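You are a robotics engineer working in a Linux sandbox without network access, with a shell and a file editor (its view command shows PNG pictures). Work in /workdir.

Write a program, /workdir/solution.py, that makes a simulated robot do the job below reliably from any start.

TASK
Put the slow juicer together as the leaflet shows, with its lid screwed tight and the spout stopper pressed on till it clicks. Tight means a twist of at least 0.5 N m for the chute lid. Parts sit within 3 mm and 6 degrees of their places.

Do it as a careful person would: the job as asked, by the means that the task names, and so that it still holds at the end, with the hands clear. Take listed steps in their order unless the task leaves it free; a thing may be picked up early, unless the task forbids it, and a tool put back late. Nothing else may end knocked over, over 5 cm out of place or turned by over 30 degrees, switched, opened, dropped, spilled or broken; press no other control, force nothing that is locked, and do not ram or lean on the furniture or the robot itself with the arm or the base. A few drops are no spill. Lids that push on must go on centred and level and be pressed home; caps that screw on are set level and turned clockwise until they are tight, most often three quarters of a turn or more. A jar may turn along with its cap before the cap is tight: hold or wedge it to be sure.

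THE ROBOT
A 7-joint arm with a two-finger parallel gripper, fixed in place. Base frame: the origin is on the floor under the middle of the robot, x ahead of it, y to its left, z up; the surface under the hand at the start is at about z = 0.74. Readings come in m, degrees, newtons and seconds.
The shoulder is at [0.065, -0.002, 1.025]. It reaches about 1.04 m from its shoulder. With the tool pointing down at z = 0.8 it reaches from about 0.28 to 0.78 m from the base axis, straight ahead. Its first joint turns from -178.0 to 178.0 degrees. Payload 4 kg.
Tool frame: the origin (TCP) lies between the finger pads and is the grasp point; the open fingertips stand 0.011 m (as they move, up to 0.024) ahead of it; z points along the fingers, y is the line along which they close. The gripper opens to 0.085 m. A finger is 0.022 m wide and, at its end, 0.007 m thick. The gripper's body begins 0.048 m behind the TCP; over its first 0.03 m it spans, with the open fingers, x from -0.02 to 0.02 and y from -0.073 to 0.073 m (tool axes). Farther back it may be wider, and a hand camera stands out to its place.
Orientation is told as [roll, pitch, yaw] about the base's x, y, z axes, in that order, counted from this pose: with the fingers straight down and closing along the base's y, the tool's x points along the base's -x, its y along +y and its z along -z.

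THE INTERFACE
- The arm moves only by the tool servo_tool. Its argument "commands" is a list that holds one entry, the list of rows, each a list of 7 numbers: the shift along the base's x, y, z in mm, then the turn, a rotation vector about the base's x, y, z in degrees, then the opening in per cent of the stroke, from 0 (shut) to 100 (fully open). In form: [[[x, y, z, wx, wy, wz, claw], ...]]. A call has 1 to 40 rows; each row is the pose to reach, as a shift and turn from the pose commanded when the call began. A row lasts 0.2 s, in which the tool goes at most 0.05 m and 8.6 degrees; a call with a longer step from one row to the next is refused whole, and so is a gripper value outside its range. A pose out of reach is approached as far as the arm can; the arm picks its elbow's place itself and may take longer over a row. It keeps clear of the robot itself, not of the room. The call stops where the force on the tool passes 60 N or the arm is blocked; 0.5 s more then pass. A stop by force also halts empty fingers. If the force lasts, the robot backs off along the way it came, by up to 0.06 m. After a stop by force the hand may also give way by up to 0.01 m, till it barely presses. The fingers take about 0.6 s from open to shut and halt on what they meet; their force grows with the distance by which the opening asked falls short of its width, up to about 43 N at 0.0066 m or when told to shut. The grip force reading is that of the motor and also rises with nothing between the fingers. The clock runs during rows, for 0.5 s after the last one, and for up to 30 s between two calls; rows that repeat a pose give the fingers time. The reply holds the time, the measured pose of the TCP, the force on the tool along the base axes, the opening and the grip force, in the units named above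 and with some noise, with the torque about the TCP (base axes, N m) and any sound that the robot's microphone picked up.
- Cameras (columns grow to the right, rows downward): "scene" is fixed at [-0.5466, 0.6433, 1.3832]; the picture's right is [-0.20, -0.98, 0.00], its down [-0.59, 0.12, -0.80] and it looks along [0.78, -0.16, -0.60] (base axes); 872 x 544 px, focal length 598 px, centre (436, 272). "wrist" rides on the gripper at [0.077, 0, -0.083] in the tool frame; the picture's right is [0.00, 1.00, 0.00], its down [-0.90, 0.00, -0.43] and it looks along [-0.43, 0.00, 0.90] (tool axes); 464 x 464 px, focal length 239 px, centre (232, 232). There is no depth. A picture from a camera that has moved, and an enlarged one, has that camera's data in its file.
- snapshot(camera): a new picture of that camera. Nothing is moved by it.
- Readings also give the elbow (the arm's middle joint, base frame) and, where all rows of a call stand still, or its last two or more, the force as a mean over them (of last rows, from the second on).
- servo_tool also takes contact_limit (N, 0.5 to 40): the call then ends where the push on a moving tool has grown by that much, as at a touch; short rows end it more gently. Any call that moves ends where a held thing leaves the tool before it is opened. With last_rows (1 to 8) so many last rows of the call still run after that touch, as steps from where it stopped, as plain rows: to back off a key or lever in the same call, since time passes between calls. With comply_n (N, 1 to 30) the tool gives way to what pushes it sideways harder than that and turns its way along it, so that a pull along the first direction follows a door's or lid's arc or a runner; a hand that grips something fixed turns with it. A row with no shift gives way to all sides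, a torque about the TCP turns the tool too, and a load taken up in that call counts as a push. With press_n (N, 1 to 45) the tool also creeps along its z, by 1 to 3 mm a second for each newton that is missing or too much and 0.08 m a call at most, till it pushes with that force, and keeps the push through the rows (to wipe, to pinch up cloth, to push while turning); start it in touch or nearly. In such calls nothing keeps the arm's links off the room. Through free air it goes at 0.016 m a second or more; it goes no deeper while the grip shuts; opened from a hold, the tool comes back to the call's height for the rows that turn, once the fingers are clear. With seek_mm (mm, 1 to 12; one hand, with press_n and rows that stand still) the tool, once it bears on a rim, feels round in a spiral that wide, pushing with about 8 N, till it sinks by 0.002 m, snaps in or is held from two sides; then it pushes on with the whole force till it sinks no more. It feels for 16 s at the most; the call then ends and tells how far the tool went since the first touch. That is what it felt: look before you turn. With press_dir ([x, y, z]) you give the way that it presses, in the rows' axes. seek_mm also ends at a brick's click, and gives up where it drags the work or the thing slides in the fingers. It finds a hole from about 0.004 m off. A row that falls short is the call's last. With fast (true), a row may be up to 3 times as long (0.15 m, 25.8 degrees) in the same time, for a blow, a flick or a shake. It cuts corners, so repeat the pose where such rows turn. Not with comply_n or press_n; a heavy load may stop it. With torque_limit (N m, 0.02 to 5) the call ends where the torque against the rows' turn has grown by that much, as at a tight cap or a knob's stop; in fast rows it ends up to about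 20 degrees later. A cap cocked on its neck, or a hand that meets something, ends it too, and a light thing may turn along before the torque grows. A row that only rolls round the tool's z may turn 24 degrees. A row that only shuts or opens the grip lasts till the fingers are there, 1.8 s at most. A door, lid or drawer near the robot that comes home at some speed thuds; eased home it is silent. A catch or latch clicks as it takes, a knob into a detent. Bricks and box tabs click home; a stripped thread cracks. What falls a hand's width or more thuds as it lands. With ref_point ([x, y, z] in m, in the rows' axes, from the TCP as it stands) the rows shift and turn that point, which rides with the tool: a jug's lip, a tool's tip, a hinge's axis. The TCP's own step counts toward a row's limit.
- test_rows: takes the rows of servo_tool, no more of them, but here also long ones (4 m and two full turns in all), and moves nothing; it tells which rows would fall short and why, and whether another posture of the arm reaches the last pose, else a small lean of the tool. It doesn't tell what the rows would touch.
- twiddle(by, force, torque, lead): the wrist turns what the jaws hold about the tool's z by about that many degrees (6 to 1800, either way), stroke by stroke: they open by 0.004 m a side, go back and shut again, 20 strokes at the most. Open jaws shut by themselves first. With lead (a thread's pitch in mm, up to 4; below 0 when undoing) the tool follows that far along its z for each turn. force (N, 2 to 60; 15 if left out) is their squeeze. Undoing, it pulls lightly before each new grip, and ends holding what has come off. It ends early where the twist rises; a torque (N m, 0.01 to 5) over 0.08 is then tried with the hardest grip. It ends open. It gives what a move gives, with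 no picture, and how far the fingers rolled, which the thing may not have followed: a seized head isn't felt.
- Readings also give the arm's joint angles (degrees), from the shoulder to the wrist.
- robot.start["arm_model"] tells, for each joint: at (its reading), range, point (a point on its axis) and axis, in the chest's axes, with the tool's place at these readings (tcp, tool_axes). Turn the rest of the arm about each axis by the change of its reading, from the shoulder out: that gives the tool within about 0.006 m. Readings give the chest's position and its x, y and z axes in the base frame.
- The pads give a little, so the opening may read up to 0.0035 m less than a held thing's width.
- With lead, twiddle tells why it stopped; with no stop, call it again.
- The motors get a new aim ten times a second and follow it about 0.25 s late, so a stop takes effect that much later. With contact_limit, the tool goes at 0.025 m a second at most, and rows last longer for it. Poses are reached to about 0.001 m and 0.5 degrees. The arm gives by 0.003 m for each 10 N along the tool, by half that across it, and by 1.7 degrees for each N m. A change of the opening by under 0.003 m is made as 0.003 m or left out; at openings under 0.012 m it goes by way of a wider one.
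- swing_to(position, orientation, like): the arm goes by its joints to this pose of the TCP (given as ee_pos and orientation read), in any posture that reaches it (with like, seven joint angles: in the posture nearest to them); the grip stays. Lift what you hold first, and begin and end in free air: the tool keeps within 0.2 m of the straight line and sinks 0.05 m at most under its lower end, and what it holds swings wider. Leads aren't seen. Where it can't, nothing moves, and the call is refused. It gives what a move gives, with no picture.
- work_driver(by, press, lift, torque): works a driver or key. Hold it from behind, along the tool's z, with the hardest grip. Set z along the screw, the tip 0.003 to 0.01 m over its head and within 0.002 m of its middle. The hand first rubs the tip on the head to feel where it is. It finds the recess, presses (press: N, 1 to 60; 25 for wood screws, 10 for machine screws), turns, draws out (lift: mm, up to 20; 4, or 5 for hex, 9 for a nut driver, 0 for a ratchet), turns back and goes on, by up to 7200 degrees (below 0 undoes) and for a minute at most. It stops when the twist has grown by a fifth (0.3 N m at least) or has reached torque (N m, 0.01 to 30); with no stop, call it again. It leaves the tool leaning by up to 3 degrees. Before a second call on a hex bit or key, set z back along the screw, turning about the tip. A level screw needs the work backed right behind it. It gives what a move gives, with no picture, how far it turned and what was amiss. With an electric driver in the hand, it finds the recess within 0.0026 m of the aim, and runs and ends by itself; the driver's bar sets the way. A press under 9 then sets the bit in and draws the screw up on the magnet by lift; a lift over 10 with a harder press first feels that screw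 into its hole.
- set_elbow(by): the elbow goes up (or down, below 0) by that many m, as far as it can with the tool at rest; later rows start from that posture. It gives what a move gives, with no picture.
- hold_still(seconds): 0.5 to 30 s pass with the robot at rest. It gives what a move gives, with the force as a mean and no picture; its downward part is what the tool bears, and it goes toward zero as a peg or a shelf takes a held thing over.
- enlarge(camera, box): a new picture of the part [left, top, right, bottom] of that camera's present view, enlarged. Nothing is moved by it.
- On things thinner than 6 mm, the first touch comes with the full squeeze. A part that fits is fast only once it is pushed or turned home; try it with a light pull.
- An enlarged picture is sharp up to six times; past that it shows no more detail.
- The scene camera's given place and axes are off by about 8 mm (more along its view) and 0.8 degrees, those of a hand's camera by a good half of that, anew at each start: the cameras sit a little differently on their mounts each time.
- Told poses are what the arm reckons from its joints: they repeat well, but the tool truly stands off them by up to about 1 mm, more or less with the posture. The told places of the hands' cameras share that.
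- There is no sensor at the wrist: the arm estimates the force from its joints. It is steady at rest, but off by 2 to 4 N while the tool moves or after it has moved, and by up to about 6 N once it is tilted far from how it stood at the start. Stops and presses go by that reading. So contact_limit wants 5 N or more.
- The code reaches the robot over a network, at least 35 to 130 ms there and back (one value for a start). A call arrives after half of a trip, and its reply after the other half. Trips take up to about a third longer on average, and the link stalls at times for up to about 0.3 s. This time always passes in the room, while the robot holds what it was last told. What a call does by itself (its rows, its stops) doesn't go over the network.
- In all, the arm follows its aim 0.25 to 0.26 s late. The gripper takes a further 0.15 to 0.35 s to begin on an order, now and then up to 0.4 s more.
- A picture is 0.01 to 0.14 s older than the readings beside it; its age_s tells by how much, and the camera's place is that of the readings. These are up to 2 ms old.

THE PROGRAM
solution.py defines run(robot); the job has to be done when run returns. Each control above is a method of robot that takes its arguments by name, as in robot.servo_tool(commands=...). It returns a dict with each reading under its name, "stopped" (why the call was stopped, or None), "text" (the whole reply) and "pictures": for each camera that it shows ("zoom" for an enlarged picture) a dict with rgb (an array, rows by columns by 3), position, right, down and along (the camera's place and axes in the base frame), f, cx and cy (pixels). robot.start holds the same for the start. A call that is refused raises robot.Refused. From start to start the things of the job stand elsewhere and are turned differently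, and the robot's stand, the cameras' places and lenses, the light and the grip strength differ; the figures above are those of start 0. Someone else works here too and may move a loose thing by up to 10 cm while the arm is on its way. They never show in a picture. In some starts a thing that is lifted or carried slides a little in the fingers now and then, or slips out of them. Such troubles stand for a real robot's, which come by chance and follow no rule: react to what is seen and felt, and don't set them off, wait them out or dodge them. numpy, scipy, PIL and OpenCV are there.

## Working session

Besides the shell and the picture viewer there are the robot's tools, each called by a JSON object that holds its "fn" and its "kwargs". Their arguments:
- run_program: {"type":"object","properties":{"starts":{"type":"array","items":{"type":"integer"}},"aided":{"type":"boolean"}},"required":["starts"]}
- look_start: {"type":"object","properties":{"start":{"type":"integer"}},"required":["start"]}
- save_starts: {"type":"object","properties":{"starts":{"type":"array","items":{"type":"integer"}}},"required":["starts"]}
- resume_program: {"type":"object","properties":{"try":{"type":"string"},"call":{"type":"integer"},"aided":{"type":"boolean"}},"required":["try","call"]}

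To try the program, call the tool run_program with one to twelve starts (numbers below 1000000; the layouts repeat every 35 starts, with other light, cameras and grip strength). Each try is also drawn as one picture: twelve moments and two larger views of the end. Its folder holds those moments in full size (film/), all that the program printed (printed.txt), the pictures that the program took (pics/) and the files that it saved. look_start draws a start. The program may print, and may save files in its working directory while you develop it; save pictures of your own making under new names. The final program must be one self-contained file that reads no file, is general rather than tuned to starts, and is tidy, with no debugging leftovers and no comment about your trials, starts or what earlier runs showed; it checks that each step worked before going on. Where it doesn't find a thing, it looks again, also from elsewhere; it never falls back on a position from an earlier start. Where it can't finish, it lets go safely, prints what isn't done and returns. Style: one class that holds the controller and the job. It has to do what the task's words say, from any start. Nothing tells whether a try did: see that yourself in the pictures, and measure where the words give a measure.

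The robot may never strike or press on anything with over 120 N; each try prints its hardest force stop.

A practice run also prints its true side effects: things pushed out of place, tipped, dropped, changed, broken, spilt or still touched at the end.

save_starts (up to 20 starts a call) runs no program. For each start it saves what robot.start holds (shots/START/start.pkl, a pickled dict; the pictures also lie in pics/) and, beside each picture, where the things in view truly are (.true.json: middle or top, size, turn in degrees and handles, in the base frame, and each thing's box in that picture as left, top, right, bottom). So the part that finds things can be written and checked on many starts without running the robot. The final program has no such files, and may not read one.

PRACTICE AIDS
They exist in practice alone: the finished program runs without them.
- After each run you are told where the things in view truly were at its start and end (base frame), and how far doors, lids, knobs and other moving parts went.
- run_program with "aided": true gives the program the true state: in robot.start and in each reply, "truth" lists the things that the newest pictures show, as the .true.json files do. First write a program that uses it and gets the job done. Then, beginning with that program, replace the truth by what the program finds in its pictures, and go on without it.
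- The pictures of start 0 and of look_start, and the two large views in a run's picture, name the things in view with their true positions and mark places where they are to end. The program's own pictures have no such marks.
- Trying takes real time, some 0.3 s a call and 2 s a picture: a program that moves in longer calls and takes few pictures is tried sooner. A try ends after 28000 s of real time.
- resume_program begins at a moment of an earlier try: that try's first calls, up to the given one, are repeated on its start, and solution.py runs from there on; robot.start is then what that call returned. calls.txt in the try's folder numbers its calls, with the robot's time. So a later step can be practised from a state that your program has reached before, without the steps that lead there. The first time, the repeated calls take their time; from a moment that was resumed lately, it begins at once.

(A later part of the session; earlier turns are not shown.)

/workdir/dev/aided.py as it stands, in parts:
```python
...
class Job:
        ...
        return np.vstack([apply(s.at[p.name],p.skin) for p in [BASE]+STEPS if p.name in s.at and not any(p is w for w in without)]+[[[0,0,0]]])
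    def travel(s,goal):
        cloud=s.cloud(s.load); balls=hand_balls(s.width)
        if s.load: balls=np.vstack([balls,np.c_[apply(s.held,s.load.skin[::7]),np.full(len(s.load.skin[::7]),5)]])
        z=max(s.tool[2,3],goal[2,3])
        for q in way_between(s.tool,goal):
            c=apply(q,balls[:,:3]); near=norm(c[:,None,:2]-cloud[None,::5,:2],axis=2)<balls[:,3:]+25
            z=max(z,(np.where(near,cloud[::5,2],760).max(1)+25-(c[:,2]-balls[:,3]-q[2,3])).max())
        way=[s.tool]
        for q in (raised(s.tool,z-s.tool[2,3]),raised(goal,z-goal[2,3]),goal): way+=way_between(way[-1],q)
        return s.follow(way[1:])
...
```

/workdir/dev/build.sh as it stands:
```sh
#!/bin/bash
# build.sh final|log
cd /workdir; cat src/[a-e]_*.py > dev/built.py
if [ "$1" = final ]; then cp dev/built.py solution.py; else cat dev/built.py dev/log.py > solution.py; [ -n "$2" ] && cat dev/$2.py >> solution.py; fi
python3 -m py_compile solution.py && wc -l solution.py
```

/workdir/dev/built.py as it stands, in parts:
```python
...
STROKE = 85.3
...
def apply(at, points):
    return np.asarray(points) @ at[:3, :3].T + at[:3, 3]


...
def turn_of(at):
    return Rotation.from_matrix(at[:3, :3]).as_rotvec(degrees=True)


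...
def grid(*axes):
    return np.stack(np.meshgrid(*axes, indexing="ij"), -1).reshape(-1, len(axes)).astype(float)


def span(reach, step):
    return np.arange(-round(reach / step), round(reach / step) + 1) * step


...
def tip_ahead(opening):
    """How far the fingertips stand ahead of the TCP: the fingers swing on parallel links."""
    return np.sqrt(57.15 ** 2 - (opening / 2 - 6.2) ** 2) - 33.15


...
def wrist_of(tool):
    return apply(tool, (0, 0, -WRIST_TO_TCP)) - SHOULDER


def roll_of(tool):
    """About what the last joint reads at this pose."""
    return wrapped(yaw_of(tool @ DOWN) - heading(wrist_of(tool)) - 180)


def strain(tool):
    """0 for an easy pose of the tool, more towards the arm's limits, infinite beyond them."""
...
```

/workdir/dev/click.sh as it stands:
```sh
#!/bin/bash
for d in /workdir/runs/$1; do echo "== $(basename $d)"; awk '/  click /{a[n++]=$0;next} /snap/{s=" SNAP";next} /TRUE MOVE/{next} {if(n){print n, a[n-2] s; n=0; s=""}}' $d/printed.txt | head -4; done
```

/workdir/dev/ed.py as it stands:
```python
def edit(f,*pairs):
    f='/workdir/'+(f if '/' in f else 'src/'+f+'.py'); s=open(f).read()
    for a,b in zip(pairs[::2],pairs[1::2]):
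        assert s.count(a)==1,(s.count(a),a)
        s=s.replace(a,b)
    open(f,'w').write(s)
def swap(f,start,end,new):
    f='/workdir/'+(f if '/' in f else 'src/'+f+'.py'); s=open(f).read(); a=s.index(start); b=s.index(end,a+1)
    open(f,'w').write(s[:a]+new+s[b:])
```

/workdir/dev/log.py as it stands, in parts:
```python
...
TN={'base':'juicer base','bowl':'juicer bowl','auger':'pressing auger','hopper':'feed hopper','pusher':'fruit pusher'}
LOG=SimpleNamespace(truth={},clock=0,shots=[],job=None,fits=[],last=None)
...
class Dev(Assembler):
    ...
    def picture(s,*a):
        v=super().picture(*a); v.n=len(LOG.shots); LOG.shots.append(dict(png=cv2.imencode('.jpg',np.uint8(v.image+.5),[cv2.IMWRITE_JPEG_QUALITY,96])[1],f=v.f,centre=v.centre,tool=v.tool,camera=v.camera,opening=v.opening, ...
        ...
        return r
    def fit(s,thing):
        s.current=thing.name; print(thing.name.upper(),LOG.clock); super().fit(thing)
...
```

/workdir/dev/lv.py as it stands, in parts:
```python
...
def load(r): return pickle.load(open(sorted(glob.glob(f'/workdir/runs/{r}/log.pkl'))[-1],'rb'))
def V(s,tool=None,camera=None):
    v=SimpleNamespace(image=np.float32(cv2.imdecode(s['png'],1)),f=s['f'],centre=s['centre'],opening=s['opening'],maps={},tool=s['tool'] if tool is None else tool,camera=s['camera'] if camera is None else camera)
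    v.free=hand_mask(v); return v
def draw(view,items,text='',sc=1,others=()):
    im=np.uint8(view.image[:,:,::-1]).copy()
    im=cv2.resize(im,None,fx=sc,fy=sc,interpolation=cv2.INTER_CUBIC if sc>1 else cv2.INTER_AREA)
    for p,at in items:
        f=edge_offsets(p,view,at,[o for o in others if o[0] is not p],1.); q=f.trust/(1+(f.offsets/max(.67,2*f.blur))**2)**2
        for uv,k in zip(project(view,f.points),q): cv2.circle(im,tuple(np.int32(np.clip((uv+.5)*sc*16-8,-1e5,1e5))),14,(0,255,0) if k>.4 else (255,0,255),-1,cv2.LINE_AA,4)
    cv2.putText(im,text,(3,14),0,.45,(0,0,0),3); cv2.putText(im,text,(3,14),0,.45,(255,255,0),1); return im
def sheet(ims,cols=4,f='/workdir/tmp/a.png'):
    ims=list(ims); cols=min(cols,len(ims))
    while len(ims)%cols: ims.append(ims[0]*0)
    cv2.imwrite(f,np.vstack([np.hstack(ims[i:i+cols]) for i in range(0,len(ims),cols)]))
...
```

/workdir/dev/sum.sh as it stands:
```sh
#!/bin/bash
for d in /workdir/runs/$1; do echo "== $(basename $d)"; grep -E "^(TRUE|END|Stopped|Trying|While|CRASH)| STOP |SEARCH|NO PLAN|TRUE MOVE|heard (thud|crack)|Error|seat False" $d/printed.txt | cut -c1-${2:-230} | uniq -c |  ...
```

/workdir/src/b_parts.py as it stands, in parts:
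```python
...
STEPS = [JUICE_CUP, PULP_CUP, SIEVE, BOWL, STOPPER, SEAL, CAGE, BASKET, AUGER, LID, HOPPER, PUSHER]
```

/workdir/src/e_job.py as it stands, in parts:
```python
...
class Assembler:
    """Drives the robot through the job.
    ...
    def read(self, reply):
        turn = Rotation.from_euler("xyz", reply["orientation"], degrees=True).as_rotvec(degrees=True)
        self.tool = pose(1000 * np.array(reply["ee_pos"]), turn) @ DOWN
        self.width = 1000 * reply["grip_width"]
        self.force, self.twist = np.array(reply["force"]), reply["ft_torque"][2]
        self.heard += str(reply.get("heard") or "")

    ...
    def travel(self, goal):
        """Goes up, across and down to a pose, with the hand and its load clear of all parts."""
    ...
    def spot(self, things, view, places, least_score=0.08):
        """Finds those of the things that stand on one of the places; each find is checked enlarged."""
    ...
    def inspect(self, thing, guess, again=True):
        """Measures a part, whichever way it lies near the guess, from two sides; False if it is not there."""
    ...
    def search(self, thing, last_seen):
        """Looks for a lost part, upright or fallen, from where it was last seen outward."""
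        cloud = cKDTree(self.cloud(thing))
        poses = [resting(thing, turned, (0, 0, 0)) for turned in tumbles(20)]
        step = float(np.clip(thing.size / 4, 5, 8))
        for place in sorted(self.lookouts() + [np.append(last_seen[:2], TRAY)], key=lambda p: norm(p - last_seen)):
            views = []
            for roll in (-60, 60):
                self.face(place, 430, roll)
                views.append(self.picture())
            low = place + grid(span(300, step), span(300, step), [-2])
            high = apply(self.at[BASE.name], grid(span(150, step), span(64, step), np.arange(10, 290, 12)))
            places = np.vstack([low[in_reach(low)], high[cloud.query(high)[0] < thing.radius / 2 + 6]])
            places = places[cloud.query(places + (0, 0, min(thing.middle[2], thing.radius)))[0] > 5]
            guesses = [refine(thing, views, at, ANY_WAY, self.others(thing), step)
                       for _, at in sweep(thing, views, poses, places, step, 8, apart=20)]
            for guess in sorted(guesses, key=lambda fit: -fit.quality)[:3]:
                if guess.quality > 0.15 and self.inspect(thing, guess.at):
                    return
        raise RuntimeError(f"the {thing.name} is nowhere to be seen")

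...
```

```bash
cd /workdir && PYTHONPATH=dev python3 - <<'E'
from ed import *
edit('e_job','''                views.append(self.picture())
            low = place''','''                views.append(self.picture())
                if self.spot([thing], views[-1], place + grid(span(300, 5), span(300, 5), [0])):
                    if self.inspect(thing, self.at[thing.name]):
                        return
            low = place''')
edit('dev/log.py',"    def fit(s,thing):","""    def travel(s,goal):
        try: super().travel(goal)
        except InterruptedError as e:
            if 'short' in str(e): print('   SHORT',(s.tool-goal)[:3,3],turn_of(s.tool@inv(goal)),LOG.last['joint angles'],'strain %.1f stretch %.0f roll %.0f'%(strain(goal),norm(wrist_of(goal)),roll_of(goal)))
            raise
    def fit(s,thing):""")
E
sed -i 's/|SEARCH|/|SEARCH|SHORT|DROP|/' dev/sum.sh
cat > dev/x4.py <<'E'
_run=run; _servo=Dev.servo
def servo(s,rows,**k):
    who=traceback.extract_stack(limit=2)[0].name
    n=s.load.thing.name if s.load else None
    if n in s.drops:
        if s.drops[n]<len(rows):
            i=max(0,int(s.drops.pop(n))); rows=list(rows); rows=(rows+rows[-1:]*5)[:i+5]; c=100*(s.width+9)/STROKE
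            s.read(s.robot.servo_tool(commands=[[[*map(float,r),c*(q>=i)] for q,r in enumerate(rows)][:40]],**k))
            s.read(s.robot.servo_tool(commands=[[[0]*7]*2])); s.robot.hold_still(seconds=2); s.robot.snapshot(camera='scene'); t=LOG.truth.get(TN.get(n,n))
            print('  DROP',n,'from',s.tool[:3,3],'w',s.width,t and (t['centre'],t['tilt'],apply(inv(s.at['base']),1e3*np.array(t['centre'])))); raise InterruptedError(f'the {n} slipped')
        s.drops[n]-=len(rows)+2.5
    r=Assembler.servo(s,rows,**k)
    if who=='bear_down': B=s.at['bowl']; print('     click',apply(inv(B)@s.tool,(0,0,tip_ahead(0))),'F',s.force@B[:3,:3],[LOG.truth[k]['tilt'] for k in('juicer bowl','spout stopper','juicer base') if k in LOG.truth])
    return r
Dev.servo=servo
def job(j):
    rng=np.random.default_rng(int(abs(j.tool[:3,3]).sum()*1000+j.lens.image.sum())+SEED)
    j.drops={STEPS[i].name:rng.uniform(4,45) for i in rng.choice(POOL,NDROP,replace=False)}; print('DROPS',j.drops)
    j.run()
def run(robot): _run(robot,job)
SEED,NDROP,POOL=0,3,list(range(12))
E
dev/build.sh log x4
```

```text
1312 solution.py
```

{"fn": "run_program", "kwargs": {"starts": [0,2,3,13,15,16,17,19], "aided": true}}

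```text
start 0: the program ran to its end; ended at 616 s after 398 calls; force stops 0; side effects: none; picture: runs/031_start0/film.png
truly, at the start (base frame, m): juicer base middle [0.235, 0.514, 0.817], turned 27.0 degrees; juice cup middle [-0.053, 0.732, 0.786], turned -44.0 degrees; pulp cup middle [-0.122, 0.664, 0.786], turned -44.0 degrees; foam sieve middle [-0.009, 0.545, 0.756], turned -44.0 degrees; juicer bowl middle [0.075, 0.751, 0.781], turned -44.0 degrees; shaft seal middle [-0.068, 0.602, 0.75], turned -44.0 degrees; wiper cage middle [0.523, 0.226, 0.773], turned -61.0 degrees; strainer basket middle [0.403, 0.319, 0.777], turned -61.0 degrees; pressing auger middle [0.375, 0.218, 0.774], turned -61.0 degrees; feed hopper middle [0.053, 0.618, 0.764], turned -44.0 degrees; fruit pusher middle [0.432, 0.153, 0.792], turned -61.0 degrees; spout stopper middle [-0.033, 0.649, 0.753], turned -44.0 degrees; chute lid middle [0.526, 0.375, 0.784], turned -61.0 degrees
truly, at the end (base frame, m): juicer base middle [0.235, 0.514, 0.817], turned 27.0 degrees; juice cup middle [0.138, 0.467, 0.792], turned -87.0 degrees; pulp cup middle [0.33, 0.566, 0.792], turned -96.0 degrees; foam sieve middle [0.137, 0.467, 0.831], turned -71.0 degrees; juicer bowl middle [0.237, 0.51, 0.893], turned 25.0 degrees; wiper cage middle [0.237, 0.517, 0.889], turned 118.0 degrees; strainer basket middle [0.236, 0.517, 0.893], turned 15.0 degrees; pressing auger middle [0.235, 0.516, 0.902], turned -24.0 degrees; feed hopper middle [0.236, 0.517, 1.006], turned -57.0 degrees; fruit pusher middle [0.287, 0.616, 0.764], turned -55.0 degrees; spout stopper middle [0.156, 0.48, 0.898], turned -107.0 degrees; chute lid middle [0.236, 0.517, 0.96], turned -168.0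 degrees

start 2: the program ran to its end; ended at 618 s after 231 calls; force stops 0; side effects: none; picture: runs/031_start2/film.png
truly, at the start (base frame, m): juicer base middle [0.401, 0.494, 0.817], turned -48.0 degrees; juice cup middle [0.041, 0.715, 0.786], turned -36.0 degrees; pulp cup middle [-0.018, 0.638, 0.786], turned -36.0 degrees; foam sieve middle [0.111, 0.536, 0.756], turned -36.0 degrees; juicer bowl middle [0.166, 0.752, 0.781], turned -36.0 degrees; shaft seal middle [0.045, 0.585, 0.75], turned -36.0 degrees; wiper cage middle [0.645, 0.183, 0.773], turned -37.0 degrees; strainer basket middle [0.497, 0.219, 0.777], turned -37.0 degrees; pressing auger middle [0.513, 0.116, 0.774], turned -37.0 degrees; feed hopper middle [0.162, 0.618, 0.764], turned -36.0 degrees; fruit pusher middle [0.592, 0.079, 0.792], turned -37.0 degrees; spout stopper middle [0.073, 0.636, 0.753], turned -36.0 degrees; chute lid middle [0.588, 0.32, 0.784], turned -37.0 degrees
truly, at the end (base frame, m): juicer base middle [0.401, 0.494, 0.817], turned -48.0 degrees; juice cup middle [0.376, 0.325, 0.771], turned 133.0 degrees; pulp cup middle [-0.018, 0.638, 0.786], turned -36.0 degrees; foam sieve middle [0.111, 0.536, 0.756], turned -36.0 degrees; juicer bowl middle [0.166, 0.752, 0.781], turned -36.0 degrees; shaft seal middle [0.045, 0.585, 0.75], turned -36.0 degrees; wiper cage middle [0.645, 0.183, 0.773], turned -37.0 degrees; strainer basket middle [0.497, 0.219, 0.777], turned -37.0 degrees; pressing auger middle [0.513, 0.116, 0.774], turned -37.0 degrees; feed hopper middle [0.162, 0.618, 0.764], turned -36.0 degrees; fruit pusher middle [0.592, 0.079, 0.792], turned -37.0 degrees; spout stopper middle [0.073, 0.636, 0.753], turned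 -36.0 degrees; chute lid middle [0.588, 0.32, 0.784], turned -37.0 degrees; juicer tray middle [0.58, 0.213, 0.748], turned -37.0 degrees

start 3: the program ran to its end; ended at 782 s after 464 calls; force stops 0; side effects: none; picture: runs/031_start3/film.png
truly, at the start (base frame, m): juicer base middle [0.334, 0.519, 0.817], turned -151.0 degrees; juice cup middle [0.018, 0.749, 0.786], turned -51.0 degrees; pulp cup middle [-0.059, 0.69, 0.786], turned -51.0 degrees; foam sieve middle [0.039, 0.559, 0.756], turned -51.0 degrees; juicer bowl middle [0.147, 0.753, 0.781], turned -51.0 degrees; shaft seal middle [-0.013, 0.623, 0.75], turned -51.0 degrees; wiper cage middle [0.602, 0.227, 0.773], turned -53.0 degrees; strainer basket middle [0.47, 0.303, 0.777], turned -53.0 degrees; pressing auger middle [0.457, 0.199, 0.774], turned -53.0 degrees; feed hopper middle [0.109, 0.624, 0.764], turned -51.0 degrees; fruit pusher middle [0.522, 0.142, 0.792], turned -53.0 degrees; spout stopper middle [0.028, 0.665, 0.753], turned -51.0 degrees; chute lid middle [0.586, 0.374, 0.784], turned -53.0 degrees; juicer tray middle [0.548, 0.274, 0.748], turned -53.0 degrees
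truly, at the end (base frame, m): juicer base middle [0.334, 0.519, 0.817], turned -151.0 degrees; juice cup middle [0.429, 0.569, 0.792], turned -95.0 degrees; pulp cup middle [0.239, 0.466, 0.792], turned -97.0 degrees; foam sieve middle [0.428, 0.569, 0.831], turned -90.0 degrees; juicer bowl middle [0.331, 0.524, 0.893], turned -153.0 degrees; wiper cage middle [0.335, 0.518, 0.889], turned -13.0 degrees; strainer basket middle [0.335, 0.519, 0.893], turned -76.0 degrees; pressing auger middle [0.334, 0.517, 0.902], turned -25.0 degrees; feed hopper middle [0.333, 0.517, 1.006], turned -75.0 degrees; fruit pusher middle [0.333, 0.517, 0.994], turned 32.0 degrees; spout stopper middle [0.412, 0.558, 0.898], turned -128.0 degrees; chute lid middle [0.333, 0.517, 0.96], turned -166.0 degrees

start 13: the program ran to its end; ended at 743 s after 459 calls; force stops 0; side effects: none; picture: runs/031_start13/film.png
truly, at the start (base frame, m): juicer base middle [0.344, 0.522, 0.817], turned -11.0 degrees; juice cup middle [0.037, 0.786, 0.786], turned -46.0 degrees; pulp cup middle [-0.034, 0.72, 0.786], turned -46.0 degrees; foam sieve middle [0.076, 0.598, 0.756], turned -46.0 degrees; juicer bowl middle [0.166, 0.802, 0.781], turned -46.0 degrees; shaft seal middle [0.019, 0.657, 0.75], turned -46.0 degrees; wiper cage middle [0.624, 0.238, 0.773], turned -49.0 degrees; strainer basket middle [0.487, 0.304, 0.777], turned -49.0 degrees; pressing auger middle [0.481, 0.199, 0.774], turned -49.0 degrees; feed hopper middle [0.14, 0.67, 0.764], turned -46.0 degrees; fruit pusher middle [0.55, 0.147, 0.792], turned -49.0 degrees; spout stopper middle [0.055, 0.703, 0.753], turned -46.0 degrees; chute lid middle [0.596, 0.383, 0.784], turned -49.0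 degrees
truly, at the end (base frame, m): juicer base middle [0.344, 0.522, 0.817], turned -11.0 degrees; juice cup middle [0.236, 0.544, 0.792], turned -105.0 degrees; pulp cup middle [0.45, 0.504, 0.792], turned -126.0 degrees; foam sieve middle [0.234, 0.542, 0.831], turned -102.0 degrees; juicer bowl middle [0.343, 0.518, 0.893], turned -13.0 degrees; wiper cage middle [0.345, 0.525, 0.889], turned 0.0 degrees; strainer basket middle [0.344, 0.526, 0.893], turned 1.0 degrees; pressing auger middle [0.343, 0.525, 0.902], turned 112.0 degrees; feed hopper middle [0.345, 0.525, 1.006], turned -155.0 degrees; fruit pusher middle [0.345, 0.525, 0.994], turned 15.0 degrees; spout stopper middle [0.26, 0.544, 0.898], turned -148.0 degrees; chute lid middle [0.345, 0.525, 0.96], turned -161.0 degrees; juicer leaflet middle [0.532, 0.768, 0.873], turned -54.0 degrees

start 15: the program ran to its end; ended at 632 s after 406 calls; force stops 0; side effects: none; picture: runs/031_start15/film.png
truly, at the start (base frame, m): juicer base middle [0.446, 0.034, 0.817], turned 167.0 degrees; juice cup middle [0.436, 0.434, 0.786], turned -84.0 degrees; pulp cup middle [0.34, 0.425, 0.786], turned -84.0 degrees; foam sieve middle [0.351, 0.262, 0.756], turned -84.0 degrees; juicer bowl middle [0.547, 0.367, 0.781], turned -84.0 degrees; shaft seal middle [0.342, 0.343, 0.75], turned -84.0 degrees; wiper cage middle [0.477, -0.373, 0.773], turned -81.0 degrees; strainer basket middle [0.395, -0.245, 0.777], turned -81.0 degrees; pressing auger middle [0.335, -0.33, 0.774], turned -81.0 degrees; feed hopper middle [0.446, 0.279, 0.764], turned -84.0 degrees; fruit pusher middle [0.367, -0.412, 0.792], turned -81.0 degrees; spout stopper middle [0.399, 0.357, 0.753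], turned -84.0 degrees; chute lid middle [0.531, -0.235, 0.784], turned -81.0 degrees; juicer leaflet middle [0.839, -0.003, 0.873], turned -97.0 degrees
truly, at the end (base frame, m): juicer base middle [0.446, 0.034, 0.817], turned 167.0 degrees; juice cup middle [0.55, 0.008, 0.792], turned -138.0 degrees; pulp cup middle [0.34, 0.056, 0.792], turned -127.0 degrees; foam sieve middle [0.55, 0.007, 0.831], turned -109.0 degrees; juicer bowl middle [0.447, 0.038, 0.893], turned 165.0 degrees; wiper cage middle [0.445, 0.031, 0.889], turned -55.0 degrees; strainer basket middle [0.446, 0.031, 0.893], turned -74.0 degrees; pressing auger middle [0.445, 0.032, 0.902], turned -24.0 degrees; feed hopper middle [0.444, 0.032, 1.006], turned -107.0 degrees; fruit pusher middle [0.444, 0.033, 0.994], turned -34.0 degrees; spout stopper middle [0.529, 0.009, 0.898], turned -156.0 degrees; chute lid middle [0.444, 0.032, 0.96], turned 172.0 degrees

start 16: the program ran to its end; ended at 634 s after 403 calls; force stops 0; side effects: none; picture: runs/031_start16/film.png
truly, at the start (base frame, m): juicer base middle [0.534, 0.127, 0.817], turned 124.0 degrees; juice cup middle [0.455, 0.52, 0.786], turned -90.0 degrees; pulp cup middle [0.358, 0.522, 0.786], turned -90.0 degrees; foam sieve middle [0.352, 0.358, 0.756], turned -90.0 degrees; juicer bowl middle [0.558, 0.441, 0.781], turned -90.0 degrees; shaft seal middle [0.352, 0.44, 0.75], turned -90.0 degrees; wiper cage middle [0.448, -0.283, 0.773], turned -96.0 degrees; strainer basket middle [0.404, -0.137, 0.777], turned -96.0 degrees; pressing auger middle [0.323, -0.204, 0.774], turned -96.0 degrees; feed hopper middle [0.448, 0.365, 0.764], turned -90.0 degrees; fruit pusher middle [0.332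, -0.29, 0.792], turned -96.0 degrees; spout stopper middle [0.41, 0.448, 0.753], turned -90.0 degrees; chute lid middle [0.537, -0.165, 0.784], turned -96.0 degrees; juicer tray middle [0.441, -0.212, 0.748], turned -96.0 degrees
truly, at the end (base frame, m): juicer base middle [0.534, 0.127, 0.817], turned 124.0 degrees; pulp cup middle [0.473, 0.216, 0.792], turned -162.0 degrees; foam sieve middle [0.592, 0.036, 0.831], turned -153.0 degrees; juicer bowl middle [0.537, 0.129, 0.893], turned 122.0 degrees; wiper cage middle [0.532, 0.127, 0.889], turned -68.0 degrees; strainer basket middle [0.533, 0.128, 0.893], turned -64.0 degrees; pressing auger middle [0.532, 0.126, 0.902], turned -42.0 degrees; feed hopper middle [0.53, 0.127, 1.006], turned -117.0 degrees; fruit pusher middle [0.531, 0.127, 0.994], turned -33.0 degrees; spout stopper middle [0.577, 0.052, 0.898], turned 172.0 degrees; chute lid middle [0.531, 0.127, 0.96], turned 157.0 degrees; juicer leaflet middle [0.857, 0.171, 0.873], turned -87.0 degrees

start 17: the program ran to its end; ended at 596 s after 384 calls; force stops 0; side effects: none; picture: runs/031_start17/film.png
truly, at the start (base frame, m): juicer base middle [0.321, 0.569, 0.817], turned 15.0 degrees; juice cup middle [0.038, 0.817, 0.786], turned -47.0 degrees; pulp cup middle [-0.035, 0.753, 0.786], turned -47.0 degrees; foam sieve middle [0.072, 0.628, 0.756], turned -47.0 degrees; juicer bowl middle [0.167, 0.829, 0.781], turned -47.0 degrees; shaft seal middle [0.016, 0.689, 0.75], turned -47.0 degrees; wiper cage middle [0.579, 0.288, 0.773], turned -45.0 degrees; strainer basket middle [0.438, 0.345, 0.777], turned -45.0 degrees; pressing auger middle [0.439, 0.241, 0.774], turned -45.0 degrees; feed hopper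 middle [0.138, 0.698, 0.764], turned -47.0 degrees; fruit pusher middle [0.512, 0.193, 0.792], turned -45.0 degrees; spout stopper middle [0.054, 0.734, 0.753], turned -47.0 degrees; chute lid middle [0.542, 0.432, 0.784], turned -45.0 degrees
truly, at the end (base frame, m): juicer base middle [0.321, 0.569, 0.817], turned 15.0 degrees; juice cup middle [0.217, 0.542, 0.792], turned -92.0 degrees; pulp cup middle [0.425, 0.599, 0.792], turned -101.0 degrees; foam sieve middle [0.217, 0.543, 0.831], turned -87.0 degrees; juicer bowl middle [0.322, 0.565, 0.893], turned 13.0 degrees; wiper cage middle [0.323, 0.572, 0.889], turned -10.0 degrees; strainer basket middle [0.322, 0.572, 0.893], turned -1.0 degrees; pressing auger middle [0.321, 0.571, 0.902], turned -10.0 degrees; feed hopper middle [0.322, 0.572, 1.006], turned -63.0 degrees; fruit pusher middle [0.322, 0.572, 0.994], turned -18.0 degrees; spout stopper middle [0.236, 0.552, 0.898], turned -132.0 degrees; chute lid middle [0.321, 0.572, 0.96], turned -162.0 degrees

start 19: the program ran to its end; ended at 565 s after 197 calls; force stops 0; side effects: none; picture: runs/031_start19/film.png
truly, at the start (base frame, m): juicer base middle [0.458, 0.09, 0.817], turned 167.0 degrees; juice cup middle [0.423, 0.531, 0.786], turned -90.0 degrees; pulp cup middle [0.326, 0.533, 0.786], turned -90.0 degrees; foam sieve middle [0.319, 0.369, 0.756], turned -90.0 degrees; juicer bowl middle [0.526, 0.452, 0.781], turned -90.0 degrees; shaft seal middle [0.32, 0.451, 0.75], turned -90.0 degrees; wiper cage middle [0.485, -0.26, 0.773], turned -90.0 degrees; strainer basket middle [0.425, -0.12, 0.777], turned -90.0 degrees; pressing auger middle [0.352, -0.195, 0.774], turned -90.0 degrees; feed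 hopper middle [0.415, 0.376, 0.764], turned -90.0 degrees; fruit pusher middle [0.37, -0.28, 0.792], turned -90.0 degrees; spout stopper middle [0.378, 0.459, 0.753], turned -90.0 degrees; chute lid middle [0.56, -0.132, 0.784], turned -90.0 degrees; juicer tray middle [0.47, -0.19, 0.748], turned -90.0 degrees
truly, at the end (base frame, m): juicer base middle [0.457, 0.09, 0.817], turned 167.0 degrees; pulp cup middle [0.326, 0.533, 0.786], turned -90.0 degrees; foam sieve middle [0.319, 0.369, 0.756], turned -90.0 degrees; juicer bowl middle [0.526, 0.452, 0.781], turned -90.0 degrees; shaft seal middle [0.32, 0.451, 0.75], turned -90.0 degrees; wiper cage middle [0.485, -0.26, 0.773], turned -90.0 degrees; strainer basket middle [0.425, -0.12, 0.777], turned -90.0 degrees; pressing auger middle [0.352, -0.195, 0.774], turned -90.0 degrees; feed hopper middle [0.415, 0.376, 0.764], turned -90.0 degrees; fruit pusher middle [0.37, -0.28, 0.792], turned -90.0 degrees; spout stopper middle [0.378, 0.459, 0.753], turned -90.0 degrees; juicer bowl tray middle [0.438, 0.451, 0.748], turned -90.0 degrees; juicer leaflet middle [0.857, 0.175, 0.873], turned -89.0 degrees
```

```bash
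cd /workdir; dev/sum.sh '031_*' 170 18 | grep -v "slipped\|DROPS"; dev/click.sh '031_*'
```

```text
== 031_start0
   TRUE MOVE juicer base [ 2. -5. -3.] 0 0.0
   TRUE MOVE foam sieve [ 2. -5. -2.] 0 0.0
   TRUE MOVE juicer bowl [ 5. -9. -2.] 0 0.0
   heard thud 316.9
  DROP wiper cage from [ 433.3  380.6 1034.1] w 0.0 ([0.496, 0.211, 0.773], 0, array([  92.9, -391.1,   33.2]))
  SEARCH wiper cage [396.6 411.7 959.8] 333.2
   heard thud 576.7
  DROP pusher from [ 290.9  468.7 1158.1] w 0.0 ([0.287, 0.616, 0.764], 84, array([92.8, 64.6, 24. ]))
  SEARCH pusher [ 291.8  469.  1056. ] 593.6
   SHORT [ -9.  -38.3 156.3] [-2.3 -4.6 55.2] [60.7, 32.2, 0.9, 27.7, 4.2, 117.5, 1.0] strain 0.1 stretch 655 roll -56
Trying again: the arm fell short.
  SEARCH pusher [234.1 516.  740. ] 602.9
   SHORT [ 46.2 -87.2 156.8] [-1.6 -5.  44.1] [61.4, 32.3, 1.3, 27.3, 4.0, 117.5, -2.8] strain 0.1 stretch 673 roll -56
Trying again: the arm fell short.
  SEARCH pusher [234.1 516.  740. ] 604.0
== 031_start13
   TRUE MOVE juicer bowl [ 0. -5. -1.] 0 0.0
   heard thud 384.8
  DROP auger from [ 430.3  397.9 1033.5] w 0.0 ([0.522, 0.351, 0.77], 81, array([ 207.3, -136.7,   30.1]))
  SEARCH auger [430.2 398.1 959.7] 401.0
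  DROP hopper from [ 295.2  522.1 1073.2] w 0.0 ([0.353, 0.676, 0.76], 180, array([-19.3, 151.1,  20. ]))
  SEARCH hopper [ 345.   524.2 1029.7] 566.1
  plan hopper cost 62.8 z5 lean 120 tool 62/50 roll -80/-78 seat False tilt 70 0.4s
  DROP pusher from [ 344.4  522.4 1132.1] w 0.0 ([0.345, 0.525, 0.994], 1, array([  0.9,   1.2, 254. ]))
  SEARCH pusher [ 345.2  525.3 1030.2] 720.7
TRUE cup 2.4/0/0 cup 0.8/0/0 siev 2.8/0/1 bowl 0.9/0/0 stop 1.3/0/0 seal 1.1/0/0 cage 0.5/0/0 bask 2.1/0/0 auge 1.7/0/0 lid 0.5/0/0 hopp 0.0/0/0 push 0.0/0/1 | OK
END 741.8 198 141
== 031_start15
  DROP juice cup from [551.4   8.6 825. ] w 60.8 ([0.551, 0.008, 0.793], 0, array([-108.1,   -0.2,   53. ]))
Trying again: the pulp cup has moved.
  SEARCH pulp cup [338.2 425.4 743.2] 137.7
TRUE cup 0.8/0/0 cup 0.5/0/0 siev 1.0/0/0 bowl 0.9/0/0 stop 1.3/0/0 seal 0.5/0/0 cage 0.3/0/0 bask 1.1/0/0 auge 0.6/0/0 lid 1.4/0/0 hopp 0.0/0/0 push 1.0/0/1 | OK
END 630.5 172 105
== 031_start16
Trying again: the shaft seal has moved.
  SEARCH shaft seal [351.3 440.6 744.4] 255.4
   heard thud 386.5
  DROP strainer basket from [ 435.7 -135.2 1039. ] w 0.0 ([0.392, -0.167, 0.777], 0, array([-167.9,  278. ,   37.1]))
  SEARCH strainer basket [444.6 -93.2 960.1] 402.4
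TRUE cup 0.8/0/0 cup 1.2/0/0 siev 0.0/0/0 bowl 1.4/0/0 stop 1.5/0/0 seal 0.7/0/0 cage 1.9/0/0 bask 2.2/0/0 auge 0.4/0/0 lid 1.7/0/0 hopp 1.0/0/0 push 1.0/0/1 | OK
END 632.5 177 117
== 031_start17
  DROP foam sieve from [217.7 543.  867.2] w 0.0 ([0.217, 0.543, 0.831], 0, array([-107.5,    0.2,   91.1]))
   TRUE MOVE juicer bowl [ 2. -7. -1.] 0 0.0
  DROP pusher from [ 319.9  569.5 1131.4] w 0.0 ([0.322, 0.572, 0.994], 0, array([  1.6,   0.5, 253.9]))
  SEARCH pusher [ 321.5  572.3 1030.4] 573.3
TRUE cup 1.3/0/0 cup 0.2/0/0 siev 1.0/0/0 bowl 0.9/0/0 stop 1.3/0/0 seal 1.2/0/0 cage 2.6/0/0 bask 1.9/0/0 auge 0.5/0/0 lid 0.6/0/0 hopp 1.0/0/0 push 0.0/0/0 | OK
END 594.4 168 110
== 031_start19
   heard thud 61.1
  DROP juice cup from [ 561.6   63.4 1050.9] w 0.0 ([0.476, 0.058, 0.892], 88, array([-25.4,  25. , 152. ]))
  SEARCH juice cup [562.4  63.3 973.2] 78.7
   heard thud 311.2
Stopped: the juice cup is nowhere to be seen. Not fitted: juice cup, pulp cup, foam sieve, bowl, spout stopper, shaft seal, wiper cage, strainer basket, auger, chute lid,
TRUE cup 89.9/-12/89 cup 421.4/-6/0 siev 429.3/-75/0 bowl 371.9/-111/0 stop 174.9/-145/0 seal 387.8/-116/0 cage 713.6/-116/0 bask 210.4/-116/0 auge 301.7/-128/0 lid 584.6
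END 564.5 106 242
== 031_start2
   heard thud 56.2
  DROP juice cup from [ 409.6  504.9 1113.1] w 0.0 ([0.376, 0.325, 0.771], 89, array([ 108.9, -133.4,   31. ]))
  SEARCH juice cup [ 405.8  499.7 1034.3] 73.3
Stopped: the juice cup is nowhere to be seen. Not fitted: juice cup, pulp cup, foam sieve, bowl, spout stopper, shaft seal, wiper cage, strainer basket, auger, chute lid,
TRUE cup 254.7/-18/89 cup 540.8/-6/0 siev 338.7/-75/0 bowl 350.4/-111/0 stop 175.3/-145/0 seal 368.6/-116/0 cage 745.5/-116/0 bask 292.1/-116/0 auge 395.1/-128/0 lid 605.
END 618.1 129 284
== 031_start3
   heard thud 53.7
  DROP juice cup from [  22.2  683.  1127.9] w 0.0 ([0.014, 0.743, 0.786], 0, array([ 175.4, -350.9,   45.9]))
  SEARCH juice cup [  21.8  683.3 1049.2] 84.7
   TRUE MOVE juicer base [-2.  4. -3.] 0 0.0
   TRUE MOVE foam sieve [-3.  5. -2.] 0 0.0
   TRUE MOVE juicer bowl [-4.  8. -2.] 0 0.0
   STOP stopped in row 5: the held thing left the tool; the commanded pose is now the measured one 534.1 [587.7 374.6 964.3] [28.4, 54.3, -24.4, 38.5, 20.0, 89.9, -10.1]
  SEARCH chute lid [586.8 374.4 893. ] 547.2
   heard thud 685.0
  DROP pusher from [ 361.7  490.3 1157.8] w 0.0 ([0.554, 0.34, 0.768], 84, array([-108.4,  260.2,   28.1]))
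  SEARCH pusher [ 362.3  491.1 1055.4] 702.3
   SHORT [-19.9 -64.3 150.8] [-4.1 -7.6 66.1] [57.4, 35.7, 8.9, 21.3, 0.8, 117.6, 14.6] strain 0.1 stretch 704 roll -56
Trying again: the arm fell short.
  SEARCH pusher [335.  517.5 740. ] 709.6
== 031_start0
8      click [-87.4  13.   40.8] F [-12.1 -12.3  29.9] [4, 1, 4] SNAP
== 031_start13
7      click [-85.9   7.7  41.1] F [ -7.1 -13.1  20. ] [2, 1, 2] SNAP
== 031_start15
6      click [-86.    9.8  40.4] F [ -6.5 -10.1  15.7] [2, 2, 2] SNAP
== 031_start16
6      click [-86.8   3.9  40.8] F [-7.2 -9.6 13. ] [0, 2, 0] SNAP
== 031_start17
7      click [-88.6   9.5  41.8] F [-10.8 -10.6  20.5] [3, 1, 3] SNAP
== 031_start19
== 031_start2
== 031_start3
11      click [-86.1  12.9  39. ] F [-12.1 -11.9  22.7] [4, 3, 4] SNAP
```

```bash
cd /workdir && for k in 2 19; do awk '/DROP /{p=1} p' runs/031_start$k/printed.txt | grep -E "inspect|thud" | awk '{print $1,$2,$6,$8,$9,$10,$11,$12}' | head -50 | paste - - - | cut -c1-190; done; grep -n -A3 "thud 311" runs/031_start19/printed.txt | cut -c1-100; awk '$2>295 && $2<315' runs/031_start19/calls.txt; cat > tmp/u4.py <<'E'
import sys,json,glob; sys.path.insert(0,'dev')
from lv import *
ims=[]
for r in('031_start2','031_start19'):
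    S,F,m=load(r); k=[i for i,s in enumerate(S) if s['who'][1]=='search'][:2]
    ims+=[draw(V(S[i]),[],f'{r} p{i}') for i in k]
sheet(ims)
E
python3 tmp/u4.py
```

```text
#18 c54 q0.21 e[ 34.1 181.9 343. ]	#19 c54 q0.28 e[ 47.2 145.1 308.5] t166/89	#22 c64 q0.23 e[-270.2 35.6 49.7] t120/89 
#23 c64 q0.25 e[-296.6 36.5 5.1] t79/89 	#24 c68 q0.37 e[ 39.2 -143.5 28. ]	#25 c68 q0.37 e[ 41.4 -143.6 31. ]
#26 c72 q0.36 e[ 42.5 -150.8 29.1] t66/89	#27 c72 q0.36 e[ 41.7 -151.9 26. ]	#28 c76 q0.29 e[-241.6 214.1 34.7] t30/89 
#29 c76 q0.34 e[-264.8 212.6 39.2] t178/89 	#30 c80 q0.35 e[-264.6 210.3 39.1] t179/89 	#31 c80 q0.34 e[-264.7 210.1 39.1] t178/89 
#32 c88 q0.35 e[-234.7 129. 22.8] t63/89 	#33 c88 q0.35 e[-239.6 113.4 -5.8] t63/89 	#34 c92 q0.36 e[-241. 115.7 -3.8] t64/89 
#35 c92 q0.36 e[-240.8 115.6 -3.5] t64/89 	#36 c96 q0.33 e[-251.7 144. 18.5] t63/89 	#37 c96 q0.36 e[-234.6 127.2 19.2] t63/89 
#38 c100 q0.35 e[-235.4 126.6 19.1] t64/89 	#39 c100 q0.35 e[-235.8 126. 17.6] t64/89 	#40 c104 q0.37 e[-283. 170.8 11.8] t63/89 
#41 c104 q0.39 e[-290.1 189.4 27.7] t63/89 	#42 c108 q0.39 e[-290.5 189.2 27.3] t63/89 	#43 c108 q0.40 e[-290.5 188.9 26.9] t63/89 
#48 c120 q0.35 e[ 86.4 -147.5 20. ]	#49 c120 q0.34 e[ 86. -147.6 19.6] t114/89	#50 c124 q0.27 e[ 280. -129.2 13.7] t13/89
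#51 c124 q0.28 e[ 279. -124.9 21.6] t163/89	#52 c128 q0.29 e[ 131.5 -198.3 44.1] t163/89	#53 c128 q0.29 e[ 130. -199. 42.7] t162/89
#60 c142 q0.21 e[ 193.3 -441.7 12.7] t117/89	#61 c142 q0.36 e[ 167.1 -431.1 12.2] t99/89	#62 c146 q0.35 e[ 165.9 -427.5 44.3] t96/89
#63 c146 q0.35 e[ 165.9 -427.5 44.1] t96/89	#64 c150 q0.21 e[ 135.5 -383.8 12.4] t117/89	#65 c150 q0.30 e[ 112.9 -378.3 6.7] t99/89
#66 c154 q0.36 e[ 115.9 -379.9 31.5] t96/89	#67 c154 q0.36 e[ 114.9 -378.8 31.8] t96/89	#68 c158 q0.22 e[ 162.7 -414.8 8.2] t114/89
#69 c158 q0.32 e[ 181.7 -430.9 9.8] t70/89	#70 c162 q0.29 e[ 186.3 -427.5 41.3] t73/89	#71 c162 q0.34 e[ 175.7 -457. 22.2] t71/89
#72 c170 q0.36 e[-236.4 124.7 13.7] t63/89 	#73 c170 q0.35 e[-235. 124.2 14.9] t63/89 	#74 c174 q0.23 e[-466.6 216.8 7.9] t114/89 
#75 c174 q0.28 e[-459. 216.8 24.9] t75/89 	#76 c178 q0.25 e[-484.4 244.2 57.2] t109/89 	#77 c178 q0.29 e[-478.3 234.7 16.3] t76/89 
#79 c187 q0.22 e[-230.5 167.9 17.9] t31/89 	#80 c187 q0.36 e[-239. 133.4 7.9] t58/89 	
#18 c56 q0.21 e[ 92.3 10. 151.9] t2/88	#19 c56 q0.23 e[ 97. -15.5 131. ]	#20 c64 q0.20 e[369.1 161.7 -83.3] t92/88 
#21 c64 q0.29 e[ 376.4 147.3 -117.1] t72/88	#22 c68 q0.20 e[ 47.3 -253.9 -103.4] t50/88	#23 c68 q0.26 e[ 30.7 -285. -77.6] t154/88
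#24 c72 q0.24 e[-140.7 287.4 -76. ] t147/85	#25 c72 q0.29 e[-155.2 310.7 -122.1] t152/85 	#29 c83 q0.19 e[-201.1 -247.3 -62.8] t115/85 
#30 c83 q0.22 e[-198.4 -247.9 -106.3] t90/85 	#31 c87 q0.20 e[-194.5 -318.1 -97.4] t116/85 	#32 c87 q0.21 e[-182.3 -296.4 -98.5] t91/85 
#33 c91 q0.18 e[-196.3 -335.9 -91.3] t119/85 	#34 c91 q0.31 e[-189.4 -335.8 -81. ] t89/85	#35 c95 q0.32 e[-185.2 -343. -47.4] t87/85 
#36 c95 q0.32 e[-185.3 -341.9 -50.9] t87/85 	#38 c104 q0.21 e[-248.8 303.7 -62.1] t115/85 	#39 c104 q0.25 e[-243.8 296.9 -123.2] t93/85 
#40 c108 q0.20 e[-251. 238.3 -66.3] t115/85 	#41 c108 q0.20 e[-251.2 235.8 -66.5] t115/85 	#42 c112 q0.20 e[-248.2 268. -67.6] t119/85 
#43 c112 q0.23 e[-241.7 276.2 -120.5] t91/85 	#46 c122 q0.31 e[-160.7 116.3 -100.3] t65/85 	#47 c122 q0.32 e[-161.3 118.1 -101.5] t65/85 
heard thud      	#48 c126 q0.33 e[-178. -392.8 40.2] t60/89 	#49 c126 q0.33 e[-178. -392.8 40.2] t60/89 
#50 c130 q0.33 e[-172.7 -396.8 57.1] t62/89 	#51 c130 q0.33 e[-171.4 -398.6 59.7] t62/89 	#52 c134 q0.34 e[-184.2 -125.6 38.2] t62/89 
#53 c134 q0.34 e[-184.7 -124.4 37.1] t62/89 	#54 c138 q0.34 e[-181.9 -125.6 51.5] t64/89 	#55 c138 q0.34 e[-183.7 -123.6 47.8] t64/89 
#56 c146 q0.33 e[-186.3 234.1 31.6] t62/89 	#57 c146 q0.34 e[-184.7 235.4 34.5] t61/89 	#58 c150 q0.23 e[-207.1 303. 25. ] t111/89
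#59 c150 q0.23 e[-207.1 302.9 25. ] t110/89	#60 c154 q0.27 e[-181.3 378.5 23.1] t26/89 	#61 c154 q0.28 e[-181.7 378.1 23.1] t26/89 
#62 c162 q0.31 e[-11. -22.9 18.5] t62/89 	#63 c162 q0.31 e[-11.2 -22.7 18. ] t62/89	#64 c166 q0.20 e[-291.9 -367.5 43.8] t109/89 
#65 c166 q0.27 e[-294.7 -378.1 3.5] t79/89 	#66 c170 q0.33 e[-196.8 -352.9 12.5] t62/89 	#67 c170 q0.35 e[-195.3 -352.7 15.2] t61/89 
#68 c178 q0.23 e[-195.5 305.1 43.2] t109/89 	#69 c178 q0.35 e[-213.5 306.6 33.4] t79/89 	#70 c182 q0.35 e[-220.4 305.4 35.9] t84/89 
#71 c182 q0.35 e[-220.3 305.4 36.4] t84/89 	#72 c186 q0.28 e[-23.6 390.8 9.9] t62/89 	
57:   heard thud 311.2
58-    #48 c126 inspect juice cup q0.33 s1.0 e[-178.  -392.8   40.2] t60/89
59-    #49 c126 inspect juice cup q0.33 s1.0 e[-178.  -392.8   40.2] t60/89
60-    #50 c130 inspect juice cup q0.33 s1.0 e[-172.7 -396.8   57.1] t62/89
121 298.7 s servo_tool
122 298.9 s enlarge
123 311.2 s servo_tool
124 311.2 s enlarge
```

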